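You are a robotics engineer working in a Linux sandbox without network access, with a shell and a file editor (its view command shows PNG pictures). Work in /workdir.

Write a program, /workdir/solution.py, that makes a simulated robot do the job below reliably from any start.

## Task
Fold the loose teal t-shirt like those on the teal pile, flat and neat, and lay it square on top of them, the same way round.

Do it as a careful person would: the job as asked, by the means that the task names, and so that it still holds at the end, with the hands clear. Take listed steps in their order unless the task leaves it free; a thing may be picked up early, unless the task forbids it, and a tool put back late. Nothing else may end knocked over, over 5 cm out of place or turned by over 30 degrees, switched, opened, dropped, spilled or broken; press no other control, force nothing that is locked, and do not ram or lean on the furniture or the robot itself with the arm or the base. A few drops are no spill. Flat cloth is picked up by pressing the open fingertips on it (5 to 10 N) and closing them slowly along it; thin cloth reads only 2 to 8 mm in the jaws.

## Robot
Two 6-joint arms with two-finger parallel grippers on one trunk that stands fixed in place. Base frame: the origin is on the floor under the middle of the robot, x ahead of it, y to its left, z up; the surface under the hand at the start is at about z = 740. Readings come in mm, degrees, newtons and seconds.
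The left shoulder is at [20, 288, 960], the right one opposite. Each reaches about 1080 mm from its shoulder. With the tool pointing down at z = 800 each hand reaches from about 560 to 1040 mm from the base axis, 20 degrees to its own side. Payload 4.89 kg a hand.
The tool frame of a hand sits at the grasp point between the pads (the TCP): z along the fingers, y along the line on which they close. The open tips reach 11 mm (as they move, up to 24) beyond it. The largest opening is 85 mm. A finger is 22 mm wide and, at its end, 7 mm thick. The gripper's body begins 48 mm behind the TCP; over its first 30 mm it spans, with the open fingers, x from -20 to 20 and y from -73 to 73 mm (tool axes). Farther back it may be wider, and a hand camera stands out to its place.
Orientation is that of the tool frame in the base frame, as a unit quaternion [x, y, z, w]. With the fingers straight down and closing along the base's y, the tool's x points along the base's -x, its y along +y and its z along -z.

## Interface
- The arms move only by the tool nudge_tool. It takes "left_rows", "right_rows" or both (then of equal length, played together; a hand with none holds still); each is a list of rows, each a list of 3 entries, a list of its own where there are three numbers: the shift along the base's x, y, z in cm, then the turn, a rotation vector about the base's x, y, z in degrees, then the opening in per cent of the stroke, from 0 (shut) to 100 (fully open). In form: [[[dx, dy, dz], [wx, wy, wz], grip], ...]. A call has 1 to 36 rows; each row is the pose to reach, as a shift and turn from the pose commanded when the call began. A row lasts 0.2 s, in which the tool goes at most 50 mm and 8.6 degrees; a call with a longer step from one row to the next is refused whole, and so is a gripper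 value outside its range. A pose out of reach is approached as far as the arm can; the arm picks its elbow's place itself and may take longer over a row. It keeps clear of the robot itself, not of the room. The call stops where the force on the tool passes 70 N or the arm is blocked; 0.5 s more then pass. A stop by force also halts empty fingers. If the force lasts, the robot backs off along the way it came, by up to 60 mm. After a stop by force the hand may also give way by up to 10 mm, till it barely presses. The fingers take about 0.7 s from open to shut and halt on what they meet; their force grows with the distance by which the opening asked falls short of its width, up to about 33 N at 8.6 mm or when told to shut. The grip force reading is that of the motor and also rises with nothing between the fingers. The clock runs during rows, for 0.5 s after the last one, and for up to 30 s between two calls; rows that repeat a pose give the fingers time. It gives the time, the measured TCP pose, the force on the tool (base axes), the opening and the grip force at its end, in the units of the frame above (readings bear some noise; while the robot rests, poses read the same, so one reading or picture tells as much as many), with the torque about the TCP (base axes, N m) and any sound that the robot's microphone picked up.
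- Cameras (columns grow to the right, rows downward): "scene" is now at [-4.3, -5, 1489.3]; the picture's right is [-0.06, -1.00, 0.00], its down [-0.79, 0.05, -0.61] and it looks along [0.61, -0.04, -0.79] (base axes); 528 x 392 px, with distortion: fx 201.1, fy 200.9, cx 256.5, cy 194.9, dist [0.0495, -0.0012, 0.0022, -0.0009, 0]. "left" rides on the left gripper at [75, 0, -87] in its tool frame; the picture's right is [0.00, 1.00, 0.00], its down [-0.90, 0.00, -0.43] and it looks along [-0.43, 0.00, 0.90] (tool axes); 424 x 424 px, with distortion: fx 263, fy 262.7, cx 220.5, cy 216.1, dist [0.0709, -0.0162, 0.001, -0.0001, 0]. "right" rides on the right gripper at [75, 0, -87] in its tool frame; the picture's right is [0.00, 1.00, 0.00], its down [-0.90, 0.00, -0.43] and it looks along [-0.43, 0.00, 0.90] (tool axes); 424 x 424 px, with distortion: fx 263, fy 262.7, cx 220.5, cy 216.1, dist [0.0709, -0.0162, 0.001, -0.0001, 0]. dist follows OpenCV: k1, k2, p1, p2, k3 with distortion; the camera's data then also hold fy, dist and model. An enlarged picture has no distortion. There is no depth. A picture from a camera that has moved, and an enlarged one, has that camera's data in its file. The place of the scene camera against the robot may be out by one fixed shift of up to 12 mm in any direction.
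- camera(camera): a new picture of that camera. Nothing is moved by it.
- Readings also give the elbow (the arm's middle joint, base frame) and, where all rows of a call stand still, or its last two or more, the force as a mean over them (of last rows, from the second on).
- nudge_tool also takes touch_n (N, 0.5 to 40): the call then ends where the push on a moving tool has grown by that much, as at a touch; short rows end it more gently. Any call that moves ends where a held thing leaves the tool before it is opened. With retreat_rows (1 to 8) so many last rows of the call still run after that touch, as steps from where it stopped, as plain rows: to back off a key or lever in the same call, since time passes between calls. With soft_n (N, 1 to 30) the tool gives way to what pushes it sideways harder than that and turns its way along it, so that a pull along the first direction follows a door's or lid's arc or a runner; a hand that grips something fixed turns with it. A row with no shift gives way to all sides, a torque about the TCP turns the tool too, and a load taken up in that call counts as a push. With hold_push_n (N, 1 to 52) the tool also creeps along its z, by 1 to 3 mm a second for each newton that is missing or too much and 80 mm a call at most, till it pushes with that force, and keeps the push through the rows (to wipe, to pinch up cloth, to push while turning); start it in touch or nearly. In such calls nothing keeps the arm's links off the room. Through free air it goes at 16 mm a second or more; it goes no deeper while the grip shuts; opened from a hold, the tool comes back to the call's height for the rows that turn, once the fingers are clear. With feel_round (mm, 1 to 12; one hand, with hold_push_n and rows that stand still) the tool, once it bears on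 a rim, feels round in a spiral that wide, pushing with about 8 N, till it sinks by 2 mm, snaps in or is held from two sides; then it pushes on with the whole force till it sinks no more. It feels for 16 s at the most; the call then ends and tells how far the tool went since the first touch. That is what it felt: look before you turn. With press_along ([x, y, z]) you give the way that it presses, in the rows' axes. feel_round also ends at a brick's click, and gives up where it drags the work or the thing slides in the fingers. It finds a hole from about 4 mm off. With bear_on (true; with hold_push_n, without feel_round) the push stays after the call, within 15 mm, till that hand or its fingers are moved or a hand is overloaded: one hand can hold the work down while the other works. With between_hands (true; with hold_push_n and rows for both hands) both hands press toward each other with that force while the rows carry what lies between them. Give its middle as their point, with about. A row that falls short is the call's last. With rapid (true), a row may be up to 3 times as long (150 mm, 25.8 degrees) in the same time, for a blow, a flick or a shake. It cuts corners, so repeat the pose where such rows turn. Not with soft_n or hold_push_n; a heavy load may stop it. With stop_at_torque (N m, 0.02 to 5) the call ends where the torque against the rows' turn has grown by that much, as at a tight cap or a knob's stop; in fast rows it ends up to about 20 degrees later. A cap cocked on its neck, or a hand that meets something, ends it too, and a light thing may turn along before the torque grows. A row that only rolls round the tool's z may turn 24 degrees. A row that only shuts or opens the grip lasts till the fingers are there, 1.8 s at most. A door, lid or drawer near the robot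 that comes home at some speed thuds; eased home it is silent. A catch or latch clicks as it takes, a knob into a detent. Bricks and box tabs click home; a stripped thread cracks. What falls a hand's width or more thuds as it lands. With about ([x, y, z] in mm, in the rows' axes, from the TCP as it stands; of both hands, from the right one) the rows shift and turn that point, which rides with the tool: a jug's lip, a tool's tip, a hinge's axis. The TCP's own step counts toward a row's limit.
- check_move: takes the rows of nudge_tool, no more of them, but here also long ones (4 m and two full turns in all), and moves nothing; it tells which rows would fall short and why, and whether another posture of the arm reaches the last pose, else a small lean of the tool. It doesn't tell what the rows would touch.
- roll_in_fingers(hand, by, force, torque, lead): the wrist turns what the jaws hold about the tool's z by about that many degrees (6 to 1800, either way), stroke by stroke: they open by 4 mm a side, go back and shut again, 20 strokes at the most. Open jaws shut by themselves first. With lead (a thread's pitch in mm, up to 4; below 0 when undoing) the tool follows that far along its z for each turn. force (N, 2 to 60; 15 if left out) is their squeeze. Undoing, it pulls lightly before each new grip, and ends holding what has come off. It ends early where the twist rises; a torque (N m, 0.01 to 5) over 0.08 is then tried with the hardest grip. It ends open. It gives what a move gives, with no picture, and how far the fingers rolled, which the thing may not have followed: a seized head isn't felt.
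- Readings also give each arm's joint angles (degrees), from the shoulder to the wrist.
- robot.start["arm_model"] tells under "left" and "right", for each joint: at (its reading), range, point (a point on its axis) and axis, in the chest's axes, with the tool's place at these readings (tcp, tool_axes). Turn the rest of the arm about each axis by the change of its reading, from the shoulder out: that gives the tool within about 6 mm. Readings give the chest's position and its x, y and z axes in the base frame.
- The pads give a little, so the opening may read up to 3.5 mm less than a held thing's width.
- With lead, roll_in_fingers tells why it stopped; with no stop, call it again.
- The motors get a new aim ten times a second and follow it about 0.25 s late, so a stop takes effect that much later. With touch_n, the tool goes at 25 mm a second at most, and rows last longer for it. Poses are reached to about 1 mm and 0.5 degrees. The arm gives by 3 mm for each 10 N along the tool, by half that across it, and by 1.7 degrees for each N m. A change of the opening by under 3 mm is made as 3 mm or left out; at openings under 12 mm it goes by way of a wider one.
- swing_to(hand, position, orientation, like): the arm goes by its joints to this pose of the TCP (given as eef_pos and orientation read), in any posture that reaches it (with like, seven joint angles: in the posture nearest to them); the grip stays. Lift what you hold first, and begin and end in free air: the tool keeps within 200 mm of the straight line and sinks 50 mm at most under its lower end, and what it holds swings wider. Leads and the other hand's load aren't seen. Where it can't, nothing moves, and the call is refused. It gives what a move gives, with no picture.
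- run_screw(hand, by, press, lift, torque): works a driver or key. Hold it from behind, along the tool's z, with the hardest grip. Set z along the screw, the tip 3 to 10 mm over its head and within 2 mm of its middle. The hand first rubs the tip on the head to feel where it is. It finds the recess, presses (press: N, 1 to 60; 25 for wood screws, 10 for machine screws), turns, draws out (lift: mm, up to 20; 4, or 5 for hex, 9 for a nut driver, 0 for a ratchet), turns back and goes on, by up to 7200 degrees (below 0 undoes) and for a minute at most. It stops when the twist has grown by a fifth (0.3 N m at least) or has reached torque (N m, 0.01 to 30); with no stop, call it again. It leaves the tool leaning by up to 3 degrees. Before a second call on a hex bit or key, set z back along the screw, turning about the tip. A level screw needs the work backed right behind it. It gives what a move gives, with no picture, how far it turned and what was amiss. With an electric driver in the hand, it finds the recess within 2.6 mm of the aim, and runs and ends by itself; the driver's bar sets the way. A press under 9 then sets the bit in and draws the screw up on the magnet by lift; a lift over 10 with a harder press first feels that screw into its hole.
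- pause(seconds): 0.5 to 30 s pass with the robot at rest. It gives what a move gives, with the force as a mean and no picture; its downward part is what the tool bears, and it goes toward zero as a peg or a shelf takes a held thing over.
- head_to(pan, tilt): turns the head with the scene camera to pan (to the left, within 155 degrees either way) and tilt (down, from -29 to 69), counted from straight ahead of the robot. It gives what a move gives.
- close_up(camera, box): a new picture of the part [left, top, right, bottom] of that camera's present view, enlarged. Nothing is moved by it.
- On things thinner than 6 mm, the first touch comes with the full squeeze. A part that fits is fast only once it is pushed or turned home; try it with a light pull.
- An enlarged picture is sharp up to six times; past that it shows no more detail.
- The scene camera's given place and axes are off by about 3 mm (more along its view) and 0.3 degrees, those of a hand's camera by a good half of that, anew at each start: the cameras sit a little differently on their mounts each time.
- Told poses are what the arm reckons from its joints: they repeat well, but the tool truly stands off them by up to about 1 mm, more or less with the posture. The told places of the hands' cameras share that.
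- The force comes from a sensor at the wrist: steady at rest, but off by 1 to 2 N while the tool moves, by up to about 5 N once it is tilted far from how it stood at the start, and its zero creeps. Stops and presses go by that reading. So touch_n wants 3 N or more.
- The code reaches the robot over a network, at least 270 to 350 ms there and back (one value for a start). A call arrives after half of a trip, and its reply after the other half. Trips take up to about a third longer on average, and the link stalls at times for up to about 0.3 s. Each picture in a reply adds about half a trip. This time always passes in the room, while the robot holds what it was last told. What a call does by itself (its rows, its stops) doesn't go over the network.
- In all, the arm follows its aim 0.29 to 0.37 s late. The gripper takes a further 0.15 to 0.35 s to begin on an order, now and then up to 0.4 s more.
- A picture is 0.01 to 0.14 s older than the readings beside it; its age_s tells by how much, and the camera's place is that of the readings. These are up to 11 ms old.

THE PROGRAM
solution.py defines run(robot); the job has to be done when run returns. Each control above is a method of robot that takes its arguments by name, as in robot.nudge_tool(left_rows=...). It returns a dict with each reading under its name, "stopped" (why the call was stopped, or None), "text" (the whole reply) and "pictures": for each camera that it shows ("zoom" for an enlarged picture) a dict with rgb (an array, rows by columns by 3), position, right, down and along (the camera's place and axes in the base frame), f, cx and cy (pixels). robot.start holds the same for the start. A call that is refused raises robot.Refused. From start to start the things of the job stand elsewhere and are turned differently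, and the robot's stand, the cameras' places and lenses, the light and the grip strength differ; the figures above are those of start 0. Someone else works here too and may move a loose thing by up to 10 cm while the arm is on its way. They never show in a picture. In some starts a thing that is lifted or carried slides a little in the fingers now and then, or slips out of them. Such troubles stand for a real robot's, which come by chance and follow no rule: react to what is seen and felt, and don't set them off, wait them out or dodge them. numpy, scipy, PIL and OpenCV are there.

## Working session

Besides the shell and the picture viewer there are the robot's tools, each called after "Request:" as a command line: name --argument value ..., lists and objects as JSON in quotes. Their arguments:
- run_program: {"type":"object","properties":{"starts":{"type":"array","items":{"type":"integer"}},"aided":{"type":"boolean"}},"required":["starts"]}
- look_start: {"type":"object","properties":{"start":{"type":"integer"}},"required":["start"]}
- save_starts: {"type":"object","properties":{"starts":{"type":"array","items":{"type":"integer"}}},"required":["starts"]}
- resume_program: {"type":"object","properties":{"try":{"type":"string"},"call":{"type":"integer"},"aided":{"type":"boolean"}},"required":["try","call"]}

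Start 0 reads:
clock: 0.0
left_eef_pos: [545.1, 131.5, 1063.6]
left_orientation: [0.0, 1.0, -0.001, 0.0]
left_force: [0.0, 0.0, 0.0]
left_torque: [0.0, 0.0, 0.0]
left_gripper_width: 85.1
left_finger_force: 0.1
left_joint angles: [17.0, 8.6, 0.0, 92.4, 101.0, 90.0, 17.1]
left_elbow: [117.8, 394.9, 1379.9]
right_eef_pos: [479.4, -289.5, 1111.6]
right_orientation: [0.0, 1.0, 0.001, 0.0]
right_force: [0.0, 0.0, 0.0]
right_torque: [0.0, 0.0, 0.0]
right_gripper_width: 85.1
right_finger_force: 0.1
right_joint angles: [-0.6, -9.9, 0.0, 103.6, 93.7, 89.9, -0.6]
right_elbow: [-13.1, -412.0, 1379.0]
chest position: [-0.1, -0.1, 960.1]
chest axes: [[1.0, 0.0004, 0.0], [-0.0004, 1.0, 0.0], [0.0, 0.0, 1.0]]
head pan, tilt: [-3.6, 52.5]
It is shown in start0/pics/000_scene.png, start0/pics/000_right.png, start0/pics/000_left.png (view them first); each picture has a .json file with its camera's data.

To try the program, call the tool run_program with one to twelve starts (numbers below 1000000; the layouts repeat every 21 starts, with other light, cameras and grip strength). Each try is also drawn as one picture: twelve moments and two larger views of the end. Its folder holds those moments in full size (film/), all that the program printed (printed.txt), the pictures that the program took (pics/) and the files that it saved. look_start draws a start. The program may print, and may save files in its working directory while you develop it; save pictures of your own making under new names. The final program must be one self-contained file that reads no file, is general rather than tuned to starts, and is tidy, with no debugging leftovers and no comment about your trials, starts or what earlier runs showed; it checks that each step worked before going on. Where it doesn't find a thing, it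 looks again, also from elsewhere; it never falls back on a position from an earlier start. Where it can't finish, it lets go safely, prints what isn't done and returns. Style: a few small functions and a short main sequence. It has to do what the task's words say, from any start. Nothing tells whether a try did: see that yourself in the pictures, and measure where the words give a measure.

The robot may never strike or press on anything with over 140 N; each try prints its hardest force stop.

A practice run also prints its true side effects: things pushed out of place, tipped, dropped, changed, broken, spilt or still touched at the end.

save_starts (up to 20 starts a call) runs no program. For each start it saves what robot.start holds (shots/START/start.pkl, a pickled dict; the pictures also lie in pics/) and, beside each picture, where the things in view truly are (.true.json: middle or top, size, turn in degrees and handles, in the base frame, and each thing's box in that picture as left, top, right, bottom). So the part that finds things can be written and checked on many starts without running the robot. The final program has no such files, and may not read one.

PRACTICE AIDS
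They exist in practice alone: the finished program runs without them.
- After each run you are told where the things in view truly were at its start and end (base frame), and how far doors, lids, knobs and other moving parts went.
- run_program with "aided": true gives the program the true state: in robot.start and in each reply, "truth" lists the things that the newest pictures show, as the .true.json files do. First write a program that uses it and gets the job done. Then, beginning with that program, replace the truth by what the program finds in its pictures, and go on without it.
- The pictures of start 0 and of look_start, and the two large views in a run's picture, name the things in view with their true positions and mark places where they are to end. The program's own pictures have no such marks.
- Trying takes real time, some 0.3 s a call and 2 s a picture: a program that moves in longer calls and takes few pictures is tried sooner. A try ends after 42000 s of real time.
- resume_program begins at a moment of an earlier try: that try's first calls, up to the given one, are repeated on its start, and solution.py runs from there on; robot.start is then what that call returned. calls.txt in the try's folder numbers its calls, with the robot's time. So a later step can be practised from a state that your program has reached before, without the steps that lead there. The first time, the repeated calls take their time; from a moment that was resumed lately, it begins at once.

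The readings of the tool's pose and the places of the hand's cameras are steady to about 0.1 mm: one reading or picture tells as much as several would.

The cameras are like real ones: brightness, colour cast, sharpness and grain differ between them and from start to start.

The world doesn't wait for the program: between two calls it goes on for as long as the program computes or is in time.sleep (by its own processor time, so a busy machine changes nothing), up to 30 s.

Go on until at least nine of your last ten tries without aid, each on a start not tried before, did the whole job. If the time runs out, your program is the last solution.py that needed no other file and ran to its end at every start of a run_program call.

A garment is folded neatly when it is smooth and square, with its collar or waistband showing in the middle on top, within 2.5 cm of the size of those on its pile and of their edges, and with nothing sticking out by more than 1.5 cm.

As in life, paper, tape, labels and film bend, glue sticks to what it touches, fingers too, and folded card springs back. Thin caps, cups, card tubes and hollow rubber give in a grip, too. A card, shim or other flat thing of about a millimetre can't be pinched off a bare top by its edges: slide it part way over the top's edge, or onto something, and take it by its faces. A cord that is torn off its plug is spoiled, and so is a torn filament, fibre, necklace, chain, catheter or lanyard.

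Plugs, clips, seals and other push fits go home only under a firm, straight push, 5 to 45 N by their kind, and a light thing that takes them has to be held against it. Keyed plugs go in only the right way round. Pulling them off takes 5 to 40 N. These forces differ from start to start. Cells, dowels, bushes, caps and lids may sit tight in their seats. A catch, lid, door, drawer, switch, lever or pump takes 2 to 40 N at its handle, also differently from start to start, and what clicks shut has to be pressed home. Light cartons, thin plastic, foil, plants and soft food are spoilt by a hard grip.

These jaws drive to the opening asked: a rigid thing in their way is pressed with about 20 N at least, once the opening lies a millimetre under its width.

```bash
cd /workdir && ls -laR . | head -50 && cat start0/pics/*.json; nproc; free -g; python3 -V
```

```text
.:
total 16
drwxr-xr-x  4 agent agent 4096 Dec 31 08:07 .
drwxr-xr-x 22 root  root  4096 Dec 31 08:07 ..
drwxr-xr-x  2 agent agent 4096 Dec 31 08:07 pics
drwxr-xr-x  3 agent agent 4096 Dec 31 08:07 start0

./pics:
total 8
drwxr-xr-x 2 agent agent 4096 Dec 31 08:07 .
drwxr-xr-x 4 agent agent 4096 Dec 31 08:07 ..

./start0:
total 12
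drwxr-xr-x 3 agent agent 4096 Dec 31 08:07 .
drwxr-xr-x 4 agent agent 4096 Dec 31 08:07 ..
drwxr-xr-x 2 agent agent 4096 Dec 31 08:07 pics

./start0/pics:
total 756
drwxr-xr-x 2 agent agent   4096 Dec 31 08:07 .
drwxr-xr-x 3 agent agent   4096 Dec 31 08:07 ..
-rw-r--r-- 1 agent agent    273 Jan  1  1970 000_left.json
-rw-r--r-- 1 agent agent 217631 Jan  1  1970 000_left.png
-rw-r--r-- 1 agent agent    273 Jan  1  1970 000_right.json
-rw-r--r-- 1 agent agent 238697 Jan  1  1970 000_right.png
-rw-r--r-- 1 agent agent    274 Jan  1  1970 000_scene.json
-rw-r--r-- 1 agent agent 289348 Jan  1  1970 000_scene.png
{"position": [470.4, 131.6, 1151.4], "right": [-0.0021, 1.0, -0.0018], "down": [0.9015, 0.0027, 0.4329], "along": [0.4329, -0.0006, -0.9015], "f": 263.0, "cx": 220.5, "cy": 216.1, "fy": 262.7, "dist": [0.0709, -0.0162, 0.001, -0.0001, 0], "model": "radial", "age_s": 0.035}{"position": [403.8, -290.1, 1199.1], "right": [-0.0022, 1.0, -0.0003], "down": [0.9016, 0.0022, 0.4327], "along": [0.4327, 0.0007, -0.9016], "f": 263.0, "cx": 220.5, "cy": 216.1, "fy": 262.7, "dist": [0.0709, -0.0162, 0.001, -0.0001, 0], "model": "radial", "age_s": 0.027}{"position": [-4.3, -5.0, 1489.3], "right": [-0.0616, -0.9981, 0.0], "down": [-0.7921, 0.0489, -0.6084], "along": [0.6072, -0.0375, -0.7936], "f": 201.1, "cx": 256.5, "cy": 194.9, "fy": 200.9, "dist": [0.0495, -0.0012, 0.0022, -0.0009, 0], "model": "radial", "age_s": 0.047}2
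               total        used        free      shared  buff/cache   available
Mem:               3           0           3           0           0           3
Swap:              0           0           0
Python 3.13.15
```

View /workdir/start0/pics/000_scene.png

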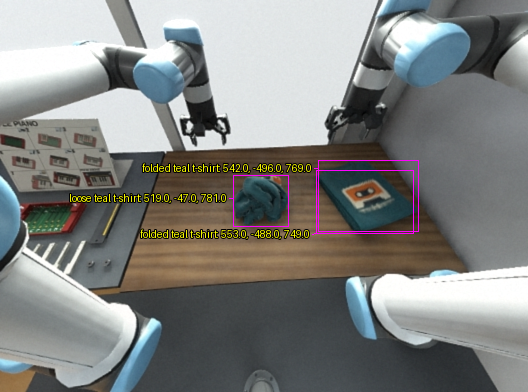

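View /workdir/start0/pics/000_left.png

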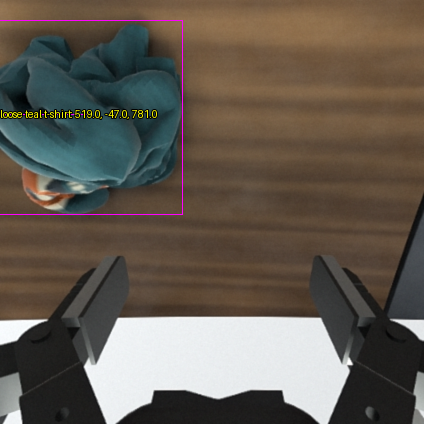

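View /workdir/start0/pics/000_right.png

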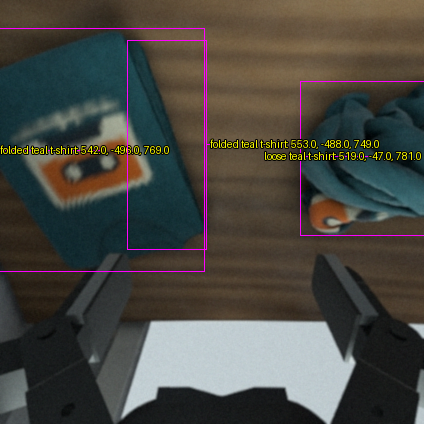

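Request:
save_starts --starts '[0,1,2,3,4,5,6,7,8,9,10,11,12,13,14,15,16,17,18,19]'

```text
shots/0: start.pkl, pics/000_scene.true.json, pics/000_right.true.json, pics/000_left.true.json
shots/1: start.pkl, pics/000_scene.true.json, pics/000_right.true.json, pics/000_left.true.json
shots/2: start.pkl, pics/000_scene.true.json, pics/000_right.true.json, pics/000_left.true.json
shots/3: start.pkl, pics/000_scene.true.json, pics/000_right.true.json, pics/000_left.true.json
shots/4: start.pkl, pics/000_scene.true.json, pics/000_right.true.json, pics/000_left.true.json
shots/5: start.pkl, pics/000_scene.true.json, pics/000_right.true.json, pics/000_left.true.json
shots/6: start.pkl, pics/000_scene.true.json, pics/000_right.true.json, pics/000_left.true.json
shots/7: start.pkl, pics/000_scene.true.json, pics/000_right.true.json, pics/000_left.true.json
shots/8: start.pkl, pics/000_scene.true.json, pics/000_right.true.json, pics/000_left.true.json
shots/9: start.pkl, pics/000_scene.true.json, pics/000_right.true.json, pics/000_left.true.json
shots/10: start.pkl, pics/000_scene.true.json, pics/000_right.true.json, pics/000_left.true.json
shots/11: start.pkl, pics/000_scene.true.json, pics/000_right.true.json, pics/000_left.true.json
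shots/12: start.pkl, pics/000_scene.true.json, pics/000_right.true.json, pics/000_left.true.json
shots/13: start.pkl, pics/000_scene.true.json, pics/000_right.true.json, pics/000_left.true.json
shots/14: start.pkl, pics/000_scene.true.json, pics/000_right.true.json, pics/000_left.true.json
shots/15: start.pkl, pics/000_scene.true.json, pics/000_right.true.json, pics/000_left.true.json
shots/16: start.pkl, pics/000_scene.true.json, pics/000_right.true.json, pics/000_left.true.json
shots/17: start.pkl, pics/000_scene.true.json, pics/000_right.true.json, pics/000_left.true.json
shots/18: start.pkl, pics/000_scene.true.json, pics/000_right.true.json, pics/000_left.true.json
shots/19: start.pkl, pics/000_scene.true.json, pics/000_right.true.json, pics/000_left.true.json
```

```bash
cd /workdir && ls -R shots | head -40; pip list 2>/dev/null; which gcc g++ cc clang
```

```text
shots:
0
1
10
11
12
13
14
15
16
17
18
19
2
3
4
5
6
7
8
9

shots/0:
pics
start.pkl

shots/0/pics:
000_left.json
000_left.png
000_left.true.json
000_right.json
000_right.png
000_right.true.json
000_scene.json
000_scene.png
000_scene.true.json

shots/1:
pics
start.pklwhich: no gcc in (/usr/local/sbin:/usr/local/bin:/usr/sbin:/usr/bin:/sbin:/bin)
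which: no g++ in (/usr/local/sbin:/usr/local/bin:/usr/sbin:/usr/bin:/sbin:/bin)
which: no cc in (/usr/local/sbin:/usr/local/bin:/usr/sbin:/usr/bin:/sbin:/bin)
which: no clang in (/usr/local/sbin:/usr/local/bin:/usr/sbin:/usr/bin:/sbin:/bin)
```

```bash
cd /workdir && cat shots/0/pics/000_scene.true.json; echo; python3 -c "
import pickle
d=pickle.load(open('shots/0/start.pkl','rb'))
for k,v in d.items():
    if k!='pictures': print(k, v)
print({k:(v if k!='rgb' else v.shape) for k,v in d['pictures']['scene'].items()})
import numpy, scipy, cv2, PIL
print(numpy.__version__, scipy.__version__, cv2.__version__, PIL.__version__)
"
python3 -c "
import json
for s in range(20):
    d=json.load(open(f'/workdir/shots/{s}/pics/000_scene.true.json'))
    print(s, d)
"
python3 - <<'E'
from PIL import Image
for k in range(2):
    W=Image.new('RGB',(528*3,392*4))
    for i in range(12):
        s=k*12+i
        if s>=20: break
        W.paste(Image.open(f'/workdir/shots/{s}/pics/000_scene.png'),((i%3)*528,(i//3)*392))
    W.save(f'/tmp/m{k}.png')
E
```

```text
{"time_s": 0.0, "things": [{"name": "loose teal t-shirt", "centre": [519.0, -47.0, 781.0], "corners": [[402.0, 40.0, 752.0], [468.0, -149.0, 770.0], [651.0, -97.0, 742.0], [565.0, 64.0, 747.0]], "top_z": 881.0, "own_corners": [[406.0, 40.0, 742.0], [526.0, -30.0, 741.0], [412.0, -90.0, 743.0], [481.0, 51.0, 741.0]], "lies_open": 0.13, "neck": [648.0, -103.0, 749.0], "box": [233, 175, 288, 226]}, {"name": "folded teal t-shirt", "centre": [542.0, -496.0, 769.0], "size": [286.0, 372.0, 20.0], "yaw": -72.0, "tilt": 0, "foot_top_z": [760.0, 779.0], "box": [318, 160, 418, 231]}, {"name": "folded teal t-shirt", "centre": [553.0, -488.0, 749.0], "size": [286.0, 372.0, 20.0], "yaw": -75.0, "tilt": 0, "foot_top_z": [736.0, 762.0], "box":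 [316, 170, 413, 233]}]}
stopped None
text clock: 0.0
left_eef_pos: [545.1, 131.5, 1063.6]
left_orientation: [0.0, 1.0, -0.001, 0.0]
left_force: [0.0, 0.0, 0.0]
left_torque: [0.0, 0.0, 0.0]
left_gripper_width: 85.1
left_finger_force: 0.1
left_joint angles: [17.0, 8.6, 0.0, 92.4, 101.0, 90.0, 17.1]
left_elbow: [117.8, 394.9, 1379.9]
right_eef_pos: [479.4, -289.5, 1111.6]
right_orientation: [0.0, 1.0, 0.001, 0.0]
right_force: [0.0, 0.0, 0.0]
right_torque: [0.0, 0.0, 0.0]
right_gripper_width: 85.1
right_finger_force: 0.1
right_joint angles: [-0.6, -9.9, 0.0, 103.6, 93.7, 89.9, -0.6]
right_elbow: [-13.1, -412.0, 1379.0]
chest position: [-0.1, -0.1, 960.1]
chest axes: [[1.0, 0.0004, 0.0], [-0.0004, 1.0, 0.0], [0.0, 0.0, 1.0]]
head pan, tilt: [-3.6, 52.5]
clock 0.0
left_eef_pos [545.1, 131.5, 1063.6]
left_orientation [0.0, 1.0, -0.001, 0.0]
left_force [0.0, 0.0, 0.0]
left_torque [0.0, 0.0, 0.0]
left_gripper_width 85.1
left_finger_force 0.1
left_joint angles [17.0, 8.6, 0.0, 92.4, 101.0, 90.0, 17.1]
left_elbow [117.8, 394.9, 1379.9]
right_eef_pos [479.4, -289.5, 1111.6]
right_orientation [0.0, 1.0, 0.001, 0.0]
right_force [0.0, 0.0, 0.0]
right_torque [0.0, 0.0, 0.0]
right_gripper_width 85.1
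right_finger_force 0.1
right_joint angles [-0.6, -9.9, 0.0, 103.6, 93.7, 89.9, -0.6]
right_elbow [-13.1, -412.0, 1379.0]
chest position [-0.1, -0.1, 960.1]
chest axes [[1.0, 0.0004, 0.0], [-0.0004, 1.0, 0.0], [0.0, 0.0, 1.0]]
head pan, tilt [-3.6, 52.5]
arm_model {'left': {'at': [17.03, 8.56, 0.0, 92.41, 101.02, 89.97, 17.06], 'range': [[-170.0, 170.0], [-95.0, 112.0], [0.0, 0.0], [2.0, 164.0], [-66.0, 273.0], [-170.0, 170.0], [-175.0, 175.0]], 'point': [[60.0, 420.0, 0.0], [19.6, 288.0, 0.0], [19.6, 288.0, 0.0], [118.4, 394.8, 420.3], [486.4, 282.1, 345.7], [449.2, 160.6, 345.7], [544.9, 131.3, 245.8]], 'axis': [[0.0, 0.0, -1.0], [0.2929, 0.9562, 0.0], [0.0, 0.0, 0.0], [0.2929, 0.9562, 0.0], [-0.2929, -0.9562, 0.0], [0.9562, -0.2929, 0.001], [-0.0008, 0.0009, 1.0]], 'slides': [False, False, False, False, False, False, False], 'tcp': [545.0, 131.1, 103.8], 'tool_axes': [[-1.0, -0.0004, -0.0008], [-0.0004, 1.0, -0.0009], [0.0008, -0.0009, -1.0]]}, 'right': {'at': [-0.57, -9.93, 0.0, 103.61, 93.71, 89.95, -0.59], 'range': [[-170.0, 170.0], [-95.0, 112.0], [0.0, 0.0], [2.0, 164.0], [-66.0, 273.0], [-170.0, 170.0], [-175.0, 175.0]], 'point': [[60.0, -420.0, 0.0], [61.4, -282.0, 0.0], [61.4, -282.0, 0.0], [-13.2, -412.3, 418.6], [378.0, -416.1, 393.5], [379.2, -289.2, 393.5], [479.3, -290.1, 293.5]], 'axis': [[0.0, 0.0, 1.0], [0.0099, 1.0, 0.0], [0.0, 0.0, 0.0], [0.0099, 1.0, 0.0], [-0.0099, -1.0, 0.0], [-1.0, 0.0099, -0.0005], [0.0005, 0.0009, -1.0]], 'slides': [False, False, False, False, False, False, False], 'tcp': [479.3, -289.9, 151.5], 'tool_axes': [[-1.0, -0.0004, -0.0005], [-0.0004, 1.0, 0.0009], [0.0005, 0.0009, -1.0]]}}
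{'position': array([  -4.3,   -5. , 1489.3]), 'right': array([-0.0616, -0.9981,  0.    ]), 'down': array([-0.7921,  0.0489, -0.6084]), 'along': array([ 0.6072, -0.0375, -0.7936]), 'f': 201.1, 'cx': 256.5, 'cy': 194.9, 'fy': 200.9, 'dist': array([ 0.0495, -0.0012,  0.0022, -0.0009,  0.    ]), 'model': 'radial', 'age_s': 0.047, 'rgb': (392, 528, 3)}
2.3.5 1.16.1 4.12.0 12.3.0
0 {'time_s': 0.0, 'things': [{'name': 'loose teal t-shirt', 'centre': [519.0, -47.0, 781.0], 'corners': [[402.0, 40.0, 752.0], [468.0, -149.0, 770.0], [651.0, -97.0, 742.0], [565.0, 64.0, 747.0]], 'top_z': 881.0, 'own_corners': [[406.0, 40.0, 742.0], [526.0, -30.0, 741.0], [412.0, -90.0, 743.0], [481.0, 51.0, 741.0]], 'lies_open': 0.13, 'neck': [648.0, -103.0, 749.0], 'box': [233, 175, 288, 226]}, {'name': 'folded teal t-shirt', 'centre': [542.0, -496.0, 769.0], 'size': [286.0, 372.0, 20.0], 'yaw': -72.0, 'tilt': 0, 'foot_top_z': [760.0, 779.0], 'box': [318, 160, 418, 231]}, {'name': 'folded teal t-shirt', 'centre': [553.0, -488.0, 749.0], 'size': [286.0, 372.0, 20.0], 'yaw': -75.0, 'tilt': 0, 'foot_top_z': [736.0, 762.0], 'box': [316, 170, 413, 233]}]}
1 {'time_s': 0.0, 'things': [{'name': 'loose teal t-shirt', 'centre': [648.0, -296.0, 781.0], 'corners': [[508.0, -255.0, 752.0], [635.0, -409.0, 769.0], [789.0, -296.0, 742.0], [652.0, -176.0, 747.0]], 'top_z': 881.0, 'own_corners': [[511.0, -254.0, 742.0], [648.0, -277.0, 741.0], [563.0, -374.0, 743.0], [577.0, -218.0, 741.0]], 'lies_open': 0.13, 'neck': [788.0, -303.0, 749.0], 'box': [238, 178, 284, 224]}, {'name': 'folded teal t-shirt', 'centre': [649.0, -605.0, 769.0], 'size': [286.0, 372.0, 20.0], 'yaw': -99.0, 'tilt': 0, 'foot_top_z': [760.0, 779.0], 'box': [284, 164, 357, 212]}, {'name': 'folded teal t-shirt', 'centre': [665.0, -604.0, 749.0],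 'size': [286.0, 372.0, 20.0], 'yaw': -101.0, 'tilt': 0, 'foot_top_z': [736.0, 762.0], 'box': [283, 172, 353, 214]}]}
2 {'time_s': 0.0, 'things': [{'name': 'loose teal t-shirt', 'centre': [586.0, 104.0, 781.0], 'corners': [[442.0, 123.0, 752.0], [591.0, -10.0, 769.0], [726.0, 125.0, 742.0], [572.0, 223.0, 747.0]], 'top_z': 881.0, 'own_corners': [[445.0, 125.0, 742.0], [583.0, 123.0, 741.0], [514.0, 15.0, 743.0], [505.0, 171.0, 741.0]], 'lies_open': 0.13, 'neck': [726.0, 118.0, 749.0], 'box': [243, 166, 312, 234]}, {'name': 'folded teal t-shirt', 'centre': [541.0, -251.0, 769.0], 'size': [286.0, 372.0, 20.0], 'yaw': -94.0, 'tilt': 0, 'foot_top_z': [760.0, 779.0], 'box': [335, 185, 444, 300]}, {'name': 'folded teal t-shirt', 'centre': [558.0, -253.0, 749.0], 'size': [286.0, 372.0, 20.0], 'yaw': -97.0, 'tilt': 0, 'foot_top_z': [736.0, 762.0], 'box': [329, 188, 434, 300]}]}
3 {'time_s': 0.0, 'things': [{'name': 'loose teal t-shirt', 'centre': [594.0, -65.0, 781.0], 'corners': [[465.0, 4.0, 752.0], [558.0, -173.0, 769.0], [732.0, -94.0, 742.0], [622.0, 52.0, 748.0]], 'top_z': 881.0, 'own_corners': [[469.0, 4.0, 742.0], [598.0, -47.0, 741.0], [495.0, -123.0, 743.0], [541.0, 26.0, 741.0]], 'lies_open': 0.13, 'neck': [730.0, -101.0, 749.0], 'box': [213, 170, 266, 223]}, {'name': 'folded teal t-shirt', 'centre': [609.0, -361.0, 769.0], 'size': [286.0, 372.0, 20.0], 'yaw': -71.0, 'tilt': 0, 'foot_top_z': [760.0, 779.0], 'box': [262, 154, 352, 221]}, {'name': 'folded teal t-shirt', 'centre': [620.0, -354.0, 749.0], 'size': [286.0, 372.0, 20.0], 'yaw': -74.0, 'tilt': 0, 'foot_top_z': [736.0, 762.0], 'box': [260, 174, 348, 223]}]}
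4 {'time_s': 0.0, 'things': [{'name': 'loose teal t-shirt', 'centre': [583.0, -109.0, 781.0], 'corners': [[448.0, -53.0, 752.0], [559.0, -220.0, 769.0], [724.0, -124.0, 742.0], [600.0, 10.0, 747.0]], 'top_z': 881.0, 'own_corners': [[452.0, -52.0, 742.0], [585.0, -90.0, 741.0], [490.0, -177.0, 743.0], [522.0, -24.0, 741.0]], 'lies_open': 0.13, 'neck': [722.0, -131.0, 749.0], 'box': [225, 176, 287, 239]}, {'name': 'folded teal t-shirt', 'centre': [515.0, -434.0, 769.0], 'size': [286.0, 372.0, 20.0], 'yaw': -68.0, 'tilt': 0, 'foot_top_z': [760.0, 779.0], 'box': [292, 171, 390, 261]}, {'name': 'folded teal t-shirt', 'centre': [525.0, -431.0, 749.0], 'size': [286.0, 372.0, 20.0], 'yaw': -70.0, 'tilt': 0, 'foot_top_z': [736.0, 762.0], 'box': [291, 189, 353, 262]}]}
5 {'time_s': 0.0, 'things': [{'name': 'loose teal t-shirt', 'centre': [550.0, -35.0, 781.0], 'corners': [[408.0, 1.0, 752.0], [541.0, -148.0, 769.0], [691.0, -30.0, 742.0], [563.0, 85.0, 751.0]], 'top_z': 881.0, 'own_corners': [[412.0, 3.0, 742.0], [549.0, -16.0, 741.0], [467.0, -115.0, 743.0], [477.0, 41.0, 741.0]], 'lies_open': 0.13, 'neck': [690.0, -37.0, 749.0], 'box': [243, 172, 293, 224]}, {'name': 'folded teal t-shirt', 'centre': [581.0, -515.0, 769.0], 'size': [286.0, 372.0, 20.0], 'yaw': -95.0, 'tilt': 0, 'foot_top_z': [760.0, 779.0], 'box': [335, 166, 417, 230]}, {'name': 'folded teal t-shirt', 'centre': [597.0, -519.0, 749.0], 'size': [286.0, 372.0, 20.0], 'yaw': -97.0, 'tilt': 0, 'foot_top_z': [736.0, 762.0], 'box': [334, 170, 410, 232]}]}
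6 {'time_s': 0.0, 'things': [{'name': 'loose teal t-shirt', 'centre': [507.0, 25.0, 781.0], 'corners': [[363.0, 49.0, 752.0], [507.0, -89.0, 769.0], [647.0, 41.0, 742.0], [497.0, 145.0, 747.0]], 'top_z': 881.0, 'own_corners': [[367.0, 51.0, 742.0], [505.0, 43.0, 741.0], [431.0, -62.0, 743.0], [428.0, 95.0, 741.0]], 'lies_open': 0.13, 'neck': [647.0, 34.0, 749.0], 'box': [236, 172, 290, 228]}, {'name': 'folded teal t-shirt', 'centre': [424.0, -448.0, 769.0], 'size': [286.0, 372.0, 20.0], 'yaw': -83.0, 'tilt': 0, 'foot_top_z': [760.0, 779.0], 'box': [336, 188, 445, 271]}, {'name': 'folded teal t-shirt', 'centre': [438.0, -435.0, 749.0], 'size': [286.0, 372.0, 20.0], 'yaw': -86.0, 'tilt': 0, 'foot_top_z': [736.0, 762.0], 'box': [334, 190, 437, 271]}]}
7 {'time_s': 0.0, 'things': [{'name': 'loose teal t-shirt', 'centre': [477.0, -75.0, 781.0], 'corners': [[339.0, -28.0, 752.0], [460.0, -187.0, 770.0], [618.0, -82.0, 742.0], [487.0, 45.0, 747.0]], 'top_z': 881.0, 'own_corners': [[343.0, -26.0, 742.0], [478.0, -56.0, 741.0], [389.0, -149.0, 743.0], [411.0, 6.0, 741.0]], 'lies_open': 0.13, 'neck': [617.0, -89.0, 749.0], 'box': [228, 165, 298, 240]}, {'name': 'folded teal t-shirt', 'centre': [520.0, -423.0, 769.0], 'size': [286.0, 372.0, 20.0], 'yaw': -100.0, 'tilt': 0, 'foot_top_z': [760.0, 779.0], 'box': [319, 146, 415, 230]}, {'name': 'folded teal t-shirt', 'centre': [535.0, -421.0, 749.0], 'size': [286.0, 372.0, 20.0], 'yaw': -103.0, 'tilt': 0, 'foot_top_z': [736.0, 762.0], 'box': [318, 151, 407, 232]}]}
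8 {'time_s': 0.0, 'things': [{'name': 'loose teal t-shirt', 'centre': [776.0, -107.0, 781.0], 'corners': [[665.0, -13.0, 752.0], [719.0, -205.0, 769.0], [905.0, -165.0, 742.0], [828.0, 1.0, 747.0]], 'top_z': 881.0, 'own_corners': [[669.0, -13.0, 742.0], [784.0, -90.0, 741.0], [667.0, -144.0, 743.0], [744.0, -7.0, 741.0]], 'lies_open': 0.13, 'neck': [901.0, -171.0, 749.0], 'box': [210, 203, 263, 251]}, {'name': 'folded teal t-shirt', 'centre': [749.0, -502.0, 769.0], 'size': [286.0, 372.0, 20.0], 'yaw': -75.0, 'tilt': 0, 'foot_top_z': [760.0, 779.0], 'box': [280, 193, 371, 253]}, {'name': 'folded teal t-shirt', 'centre': [761.0, -492.0, 749.0], 'size': [286.0, 372.0, 20.0], 'yaw': -77.0, 'tilt': 0, 'foot_top_z': [736.0, 762.0], 'box': [279, 208, 368, 255]}]}
9 {'time_s': 0.0, 'things': [{'name': 'loose teal t-shirt', 'centre': [703.0, -138.0, 781.0], 'corners': [[592.0, -44.0, 752.0], [645.0, -236.0, 769.0], [831.0, -197.0, 742.0], [756.0, -31.0, 747.0]], 'top_z': 881.0, 'own_corners': [[596.0, -44.0, 742.0], [711.0, -122.0, 741.0], [593.0, -174.0, 743.0], [671.0, -38.0, 741.0]], 'lies_open': 0.13, 'neck': [828.0, -203.0, 749.0], 'box': [192, 214, 244, 265]}, {'name': 'folded teal t-shirt', 'centre': [811.0, -473.0, 769.0], 'size': [286.0, 372.0, 20.0], 'yaw': -95.0, 'tilt': 0, 'foot_top_z': [760.0, 779.0], 'box': [243, 188, 310, 233]}, {'name': 'folded teal t-shirt', 'centre': [827.0, -475.0, 749.0], 'size': [286.0, 372.0, 20.0], 'yaw': -97.0, 'tilt': 0, 'foot_top_z': [736.0, 762.0], 'box': [242, 197, 307, 235]}]}
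10 {'time_s': 0.0, 'things': [{'name': 'loose teal t-shirt', 'centre': [647.0, -178.0, 781.0], 'corners': [[503.0, -197.0, 752.0], [681.0, -287.0, 769.0], [777.0, -123.0, 742.0], [615.0, -63.0, 751.0]], 'top_z': 881.0, 'own_corners': [[505.0, -194.0, 742.0], [640.0, -162.0, 741.0], [600.0, -284.0, 743.0], [552.0, -135.0, 741.0]], 'lies_open': 0.13, 'neck': [779.0, -130.0, 749.0], 'box': [217, 167, 268, 220]}, {'name': 'folded teal t-shirt', 'centre': [658.0, -656.0, 769.0], 'size': [286.0, 372.0, 20.0], 'yaw': -82.0, 'tilt': 0, 'foot_top_z': [760.0, 779.0], 'box': [295, 141, 385, 197]}, {'name': 'folded teal t-shirt', 'centre': [672.0, -642.0, 749.0], 'size': [286.0, 372.0, 20.0], 'yaw': -85.0, 'tilt': 0, 'foot_top_z': [736.0, 762.0], 'box': [293, 152, 380, 200]}]}
11 {'time_s': 0.0, 'things': [{'name': 'loose teal t-shirt', 'centre': [490.0, -112.0, 781.0], 'corners': [[360.0, -46.0, 752.0], [455.0, -221.0, 769.0], [628.0, -140.0, 742.0], [517.0, 4.0, 747.0]], 'top_z': 881.0, 'own_corners': [[364.0, -45.0, 742.0], [494.0, -94.0, 741.0], [391.0, -172.0, 743.0], [436.0, -22.0, 741.0]], 'lies_open': 0.13, 'neck': [626.0, -147.0, 749.0], 'box': [211, 166, 278, 237]}, {'name': 'folded teal t-shirt', 'centre': [561.0, -574.0, 769.0], 'size': [286.0, 372.0, 20.0], 'yaw': -79.0, 'tilt': 0, 'foot_top_z': [760.0, 779.0], 'box': [306, 127, 400, 205]}, {'name': 'folded teal t-shirt', 'centre': [574.0, -560.0, 749.0], 'size': [286.0, 372.0, 20.0], 'yaw': -82.0, 'tilt': 0, 'foot_top_z': [736.0, 762.0], 'box': [305, 141, 380, 206]}]}
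12 {'time_s': 0.0, 'things': [{'name': 'loose teal t-shirt', 'centre': [567.0, -162.0, 781.0], 'corners': [[442.0, -87.0, 752.0], [525.0, -268.0, 769.0], [703.0, -199.0, 742.0], [602.0, -48.0, 747.0]], 'top_z': 881.0, 'own_corners': [[446.0, -86.0, 742.0], [571.0, -145.0, 741.0], [464.0, -216.0, 743.0], [519.0, -69.0, 741.0]], 'lies_open': 0.13, 'neck': [700.0, -206.0, 749.0], 'box': [227, 171, 290, 235]}, {'name': 'folded teal t-shirt', 'centre': [535.0, -456.0, 769.0], 'size': [286.0, 372.0, 20.0], 'yaw': -88.0, 'tilt': 0, 'foot_top_z': [760.0, 779.0], 'box': [288, 160, 394, 238]}, {'name': 'folded teal t-shirt', 'centre': [552.0, -450.0, 749.0], 'size': [286.0, 372.0, 20.0], 'yaw': -91.0, 'tilt': 0, 'foot_top_z': [736.0, 762.0], 'box': [287, 173, 388, 239]}]}
13 {'time_s': 0.0, 'things': [{'name': 'loose teal t-shirt', 'centre': [747.0, -39.0, 781.0], 'corners': [[604.0, -11.0, 752.0], [744.0, -153.0, 769.0], [887.0, -27.0, 742.0], [753.0, 81.0, 751.0]], 'top_z': 881.0, 'own_corners': [[607.0, -9.0, 742.0], [745.0, -21.0, 741.0], [669.0, -124.0, 743.0], [670.0, 33.0, 741.0]], 'lies_open': 0.13, 'neck': [887.0, -34.0, 749.0], 'box': [219, 172, 263, 216]}, {'name': 'folded teal t-shirt', 'centre': [706.0, -382.0, 769.0], 'size': [286.0, 372.0, 20.0], 'yaw': -80.0, 'tilt': 0, 'foot_top_z': [760.0, 779.0], 'box': [274, 168, 351, 222]}, {'name': 'folded teal t-shirt', 'centre': [719.0, -366.0, 749.0], 'size': [286.0, 372.0, 20.0], 'yaw': -83.0, 'tilt': 0, 'foot_top_z': [736.0, 762.0], 'box': [273, 179, 347, 224]}]}
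14 {'time_s': 0.0, 'things': [{'name': 'loose teal t-shirt', 'centre': [716.0, -364.0, 781.0], 'corners': [[584.0, -304.0, 752.0], [687.0, -475.0, 769.0], [856.0, -385.0, 742.0], [738.0, -247.0, 747.0]], 'top_z': 881.0, 'own_corners': [[588.0, -303.0, 742.0], [719.0, -346.0, 741.0], [621.0, -429.0, 743.0], [658.0, -277.0, 741.0]], 'lies_open': 0.13, 'neck': [854.0, -392.0, 749.0], 'box': [233, 174, 281, 221]}]}
15 {'time_s': 0.0, 'things': [{'name': 'loose teal t-shirt', 'centre': [583.0, -49.0, 781.0], 'corners': [[440.0, -21.0, 752.0], [580.0, -163.0, 769.0], [723.0, -37.0, 742.0], [589.0, 71.0, 751.0]], 'top_z': 881.0, 'own_corners': [[443.0, -19.0, 742.0], [581.0, -31.0, 741.0], [505.0, -134.0, 743.0], [506.0, 23.0, 741.0]], 'lies_open': 0.13, 'neck': [723.0, -44.0, 749.0], 'box': [208, 166, 275, 237]}, {'name': 'folded teal t-shirt', 'centre': [600.0, -364.0, 769.0], 'size': [286.0, 372.0, 20.0], 'yaw': -102.0, 'tilt': 0, 'foot_top_z': [760.0, 779.0], 'box': [289, 153, 377, 228]}, {'name': 'folded teal t-shirt', 'centre': [616.0, -361.0, 749.0], 'size': [286.0, 372.0, 20.0], 'yaw': -105.0, 'tilt': 0, 'foot_top_z': [736.0, 762.0], 'box': [286, 159, 370, 231]}]}
16 {'time_s': 0.0, 'things': [{'name': 'loose teal t-shirt', 'centre': [758.0, 23.0, 781.0], 'corners': [[613.0, 36.0, 752.0], [768.0, -90.0, 769.0], [897.0, 50.0, 742.0], [752.0, 143.0, 751.0]], 'top_z': 881.0, 'own_corners': [[616.0, 39.0, 742.0], [755.0, 41.0, 741.0], [690.0, -69.0, 743.0], [674.0, 87.0, 741.0]], 'lies_open': 0.13, 'neck': [897.0, 43.0, 749.0], 'box': [218, 166, 273, 221]}, {'name': 'folded teal t-shirt', 'centre': [706.0, -456.0, 769.0], 'size': [286.0, 372.0, 20.0], 'yaw': -76.0, 'tilt': 0, 'foot_top_z': [760.0, 779.0], 'box': [317, 169, 424, 239]}, {'name': 'folded teal t-shirt', 'centre':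 [718.0, -445.0, 749.0], 'size': [286.0, 372.0, 20.0], 'yaw': -78.0, 'tilt': 0, 'foot_top_z': [736.0, 762.0], 'box': [315, 177, 419, 240]}]}
17 {'time_s': 0.0, 'things': [{'name': 'loose teal t-shirt', 'centre': [602.0, -391.0, 781.0], 'corners': [[472.0, -325.0, 752.0], [569.0, -500.0, 769.0], [741.0, -417.0, 742.0], [640.0, -277.0, 751.0]], 'top_z': 881.0, 'own_corners': [[476.0, -324.0, 742.0], [605.0, -373.0, 741.0], [504.0, -452.0, 743.0], [547.0, -301.0, 741.0]], 'lies_open': 0.13, 'neck': [738.0, -424.0, 749.0], 'box': [233, 175, 282, 224]}, {'name': 'folded teal t-shirt', 'centre': [531.0, -759.0, 769.0], 'size': [286.0, 372.0, 20.0], 'yaw': -78.0, 'tilt': 0, 'foot_top_z': [760.0, 779.0], 'box': [289, 160, 323, 200]}, {'name': 'folded teal t-shirt', 'centre': [544.0, -746.0, 749.0], 'size': [286.0, 372.0, 20.0], 'yaw': -80.0, 'tilt': 0, 'foot_top_z': [736.0, 762.0], 'box': [287, 173, 320, 204]}]}
18 {'time_s': 0.0, 'things': [{'name': 'loose teal t-shirt', 'centre': [557.0, 32.0, 781.0], 'corners': [[420.0, 80.0, 752.0], [539.0, -80.0, 769.0], [698.0, 24.0, 742.0], [568.0, 152.0, 747.0]], 'top_z': 881.0, 'own_corners': [[424.0, 82.0, 742.0], [558.0, 51.0, 741.0], [468.0, -41.0, 743.0], [492.0, 114.0, 741.0]], 'lies_open': 0.13, 'neck': [697.0, 17.0, 749.0], 'box': [217, 174, 267, 226]}, {'name': 'folded teal t-shirt', 'centre': [489.0, -365.0, 769.0], 'size': [286.0, 372.0, 20.0], 'yaw': -84.0, 'tilt': 0, 'foot_top_z': [760.0, 779.0], 'box': [293, 176, 383, 247]}, {'name': 'folded teal t-shirt', 'centre': [503.0, -353.0, 749.0], 'size': [286.0, 372.0, 20.0], 'yaw': -86.0, 'tilt': 0, 'foot_top_z': [736.0, 762.0], 'box': [291, 186, 377, 247]}]}
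19 {'time_s': 0.0, 'things': [{'name': 'loose teal t-shirt', 'centre': [574.0, -6.0, 781.0], 'corners': [[446.0, 65.0, 752.0], [536.0, -113.0, 769.0], [711.0, -38.0, 742.0], [617.0, 106.0, 751.0]], 'top_z': 881.0, 'own_corners': [[450.0, 66.0, 742.0], [578.0, 12.0, 741.0], [473.0, -62.0, 743.0], [523.0, 86.0, 741.0]], 'lies_open': 0.13, 'neck': [709.0, -44.0, 749.0], 'box': [246, 170, 308, 224]}, {'name': 'folded teal t-shirt', 'centre': [545.0, -379.0, 769.0], 'size': [286.0, 372.0, 20.0], 'yaw': -93.0, 'tilt': 0, 'foot_top_z': [760.0, 779.0], 'box': [338, 176, 433, 263]}, {'name': 'folded teal t-shirt', 'centre': [562.0, -380.0, 749.0], 'size': [286.0, 372.0, 20.0], 'yaw': -96.0, 'tilt': 0, 'foot_top_z': [736.0, 762.0], 'box': [336, 179, 425, 264]}]}
```

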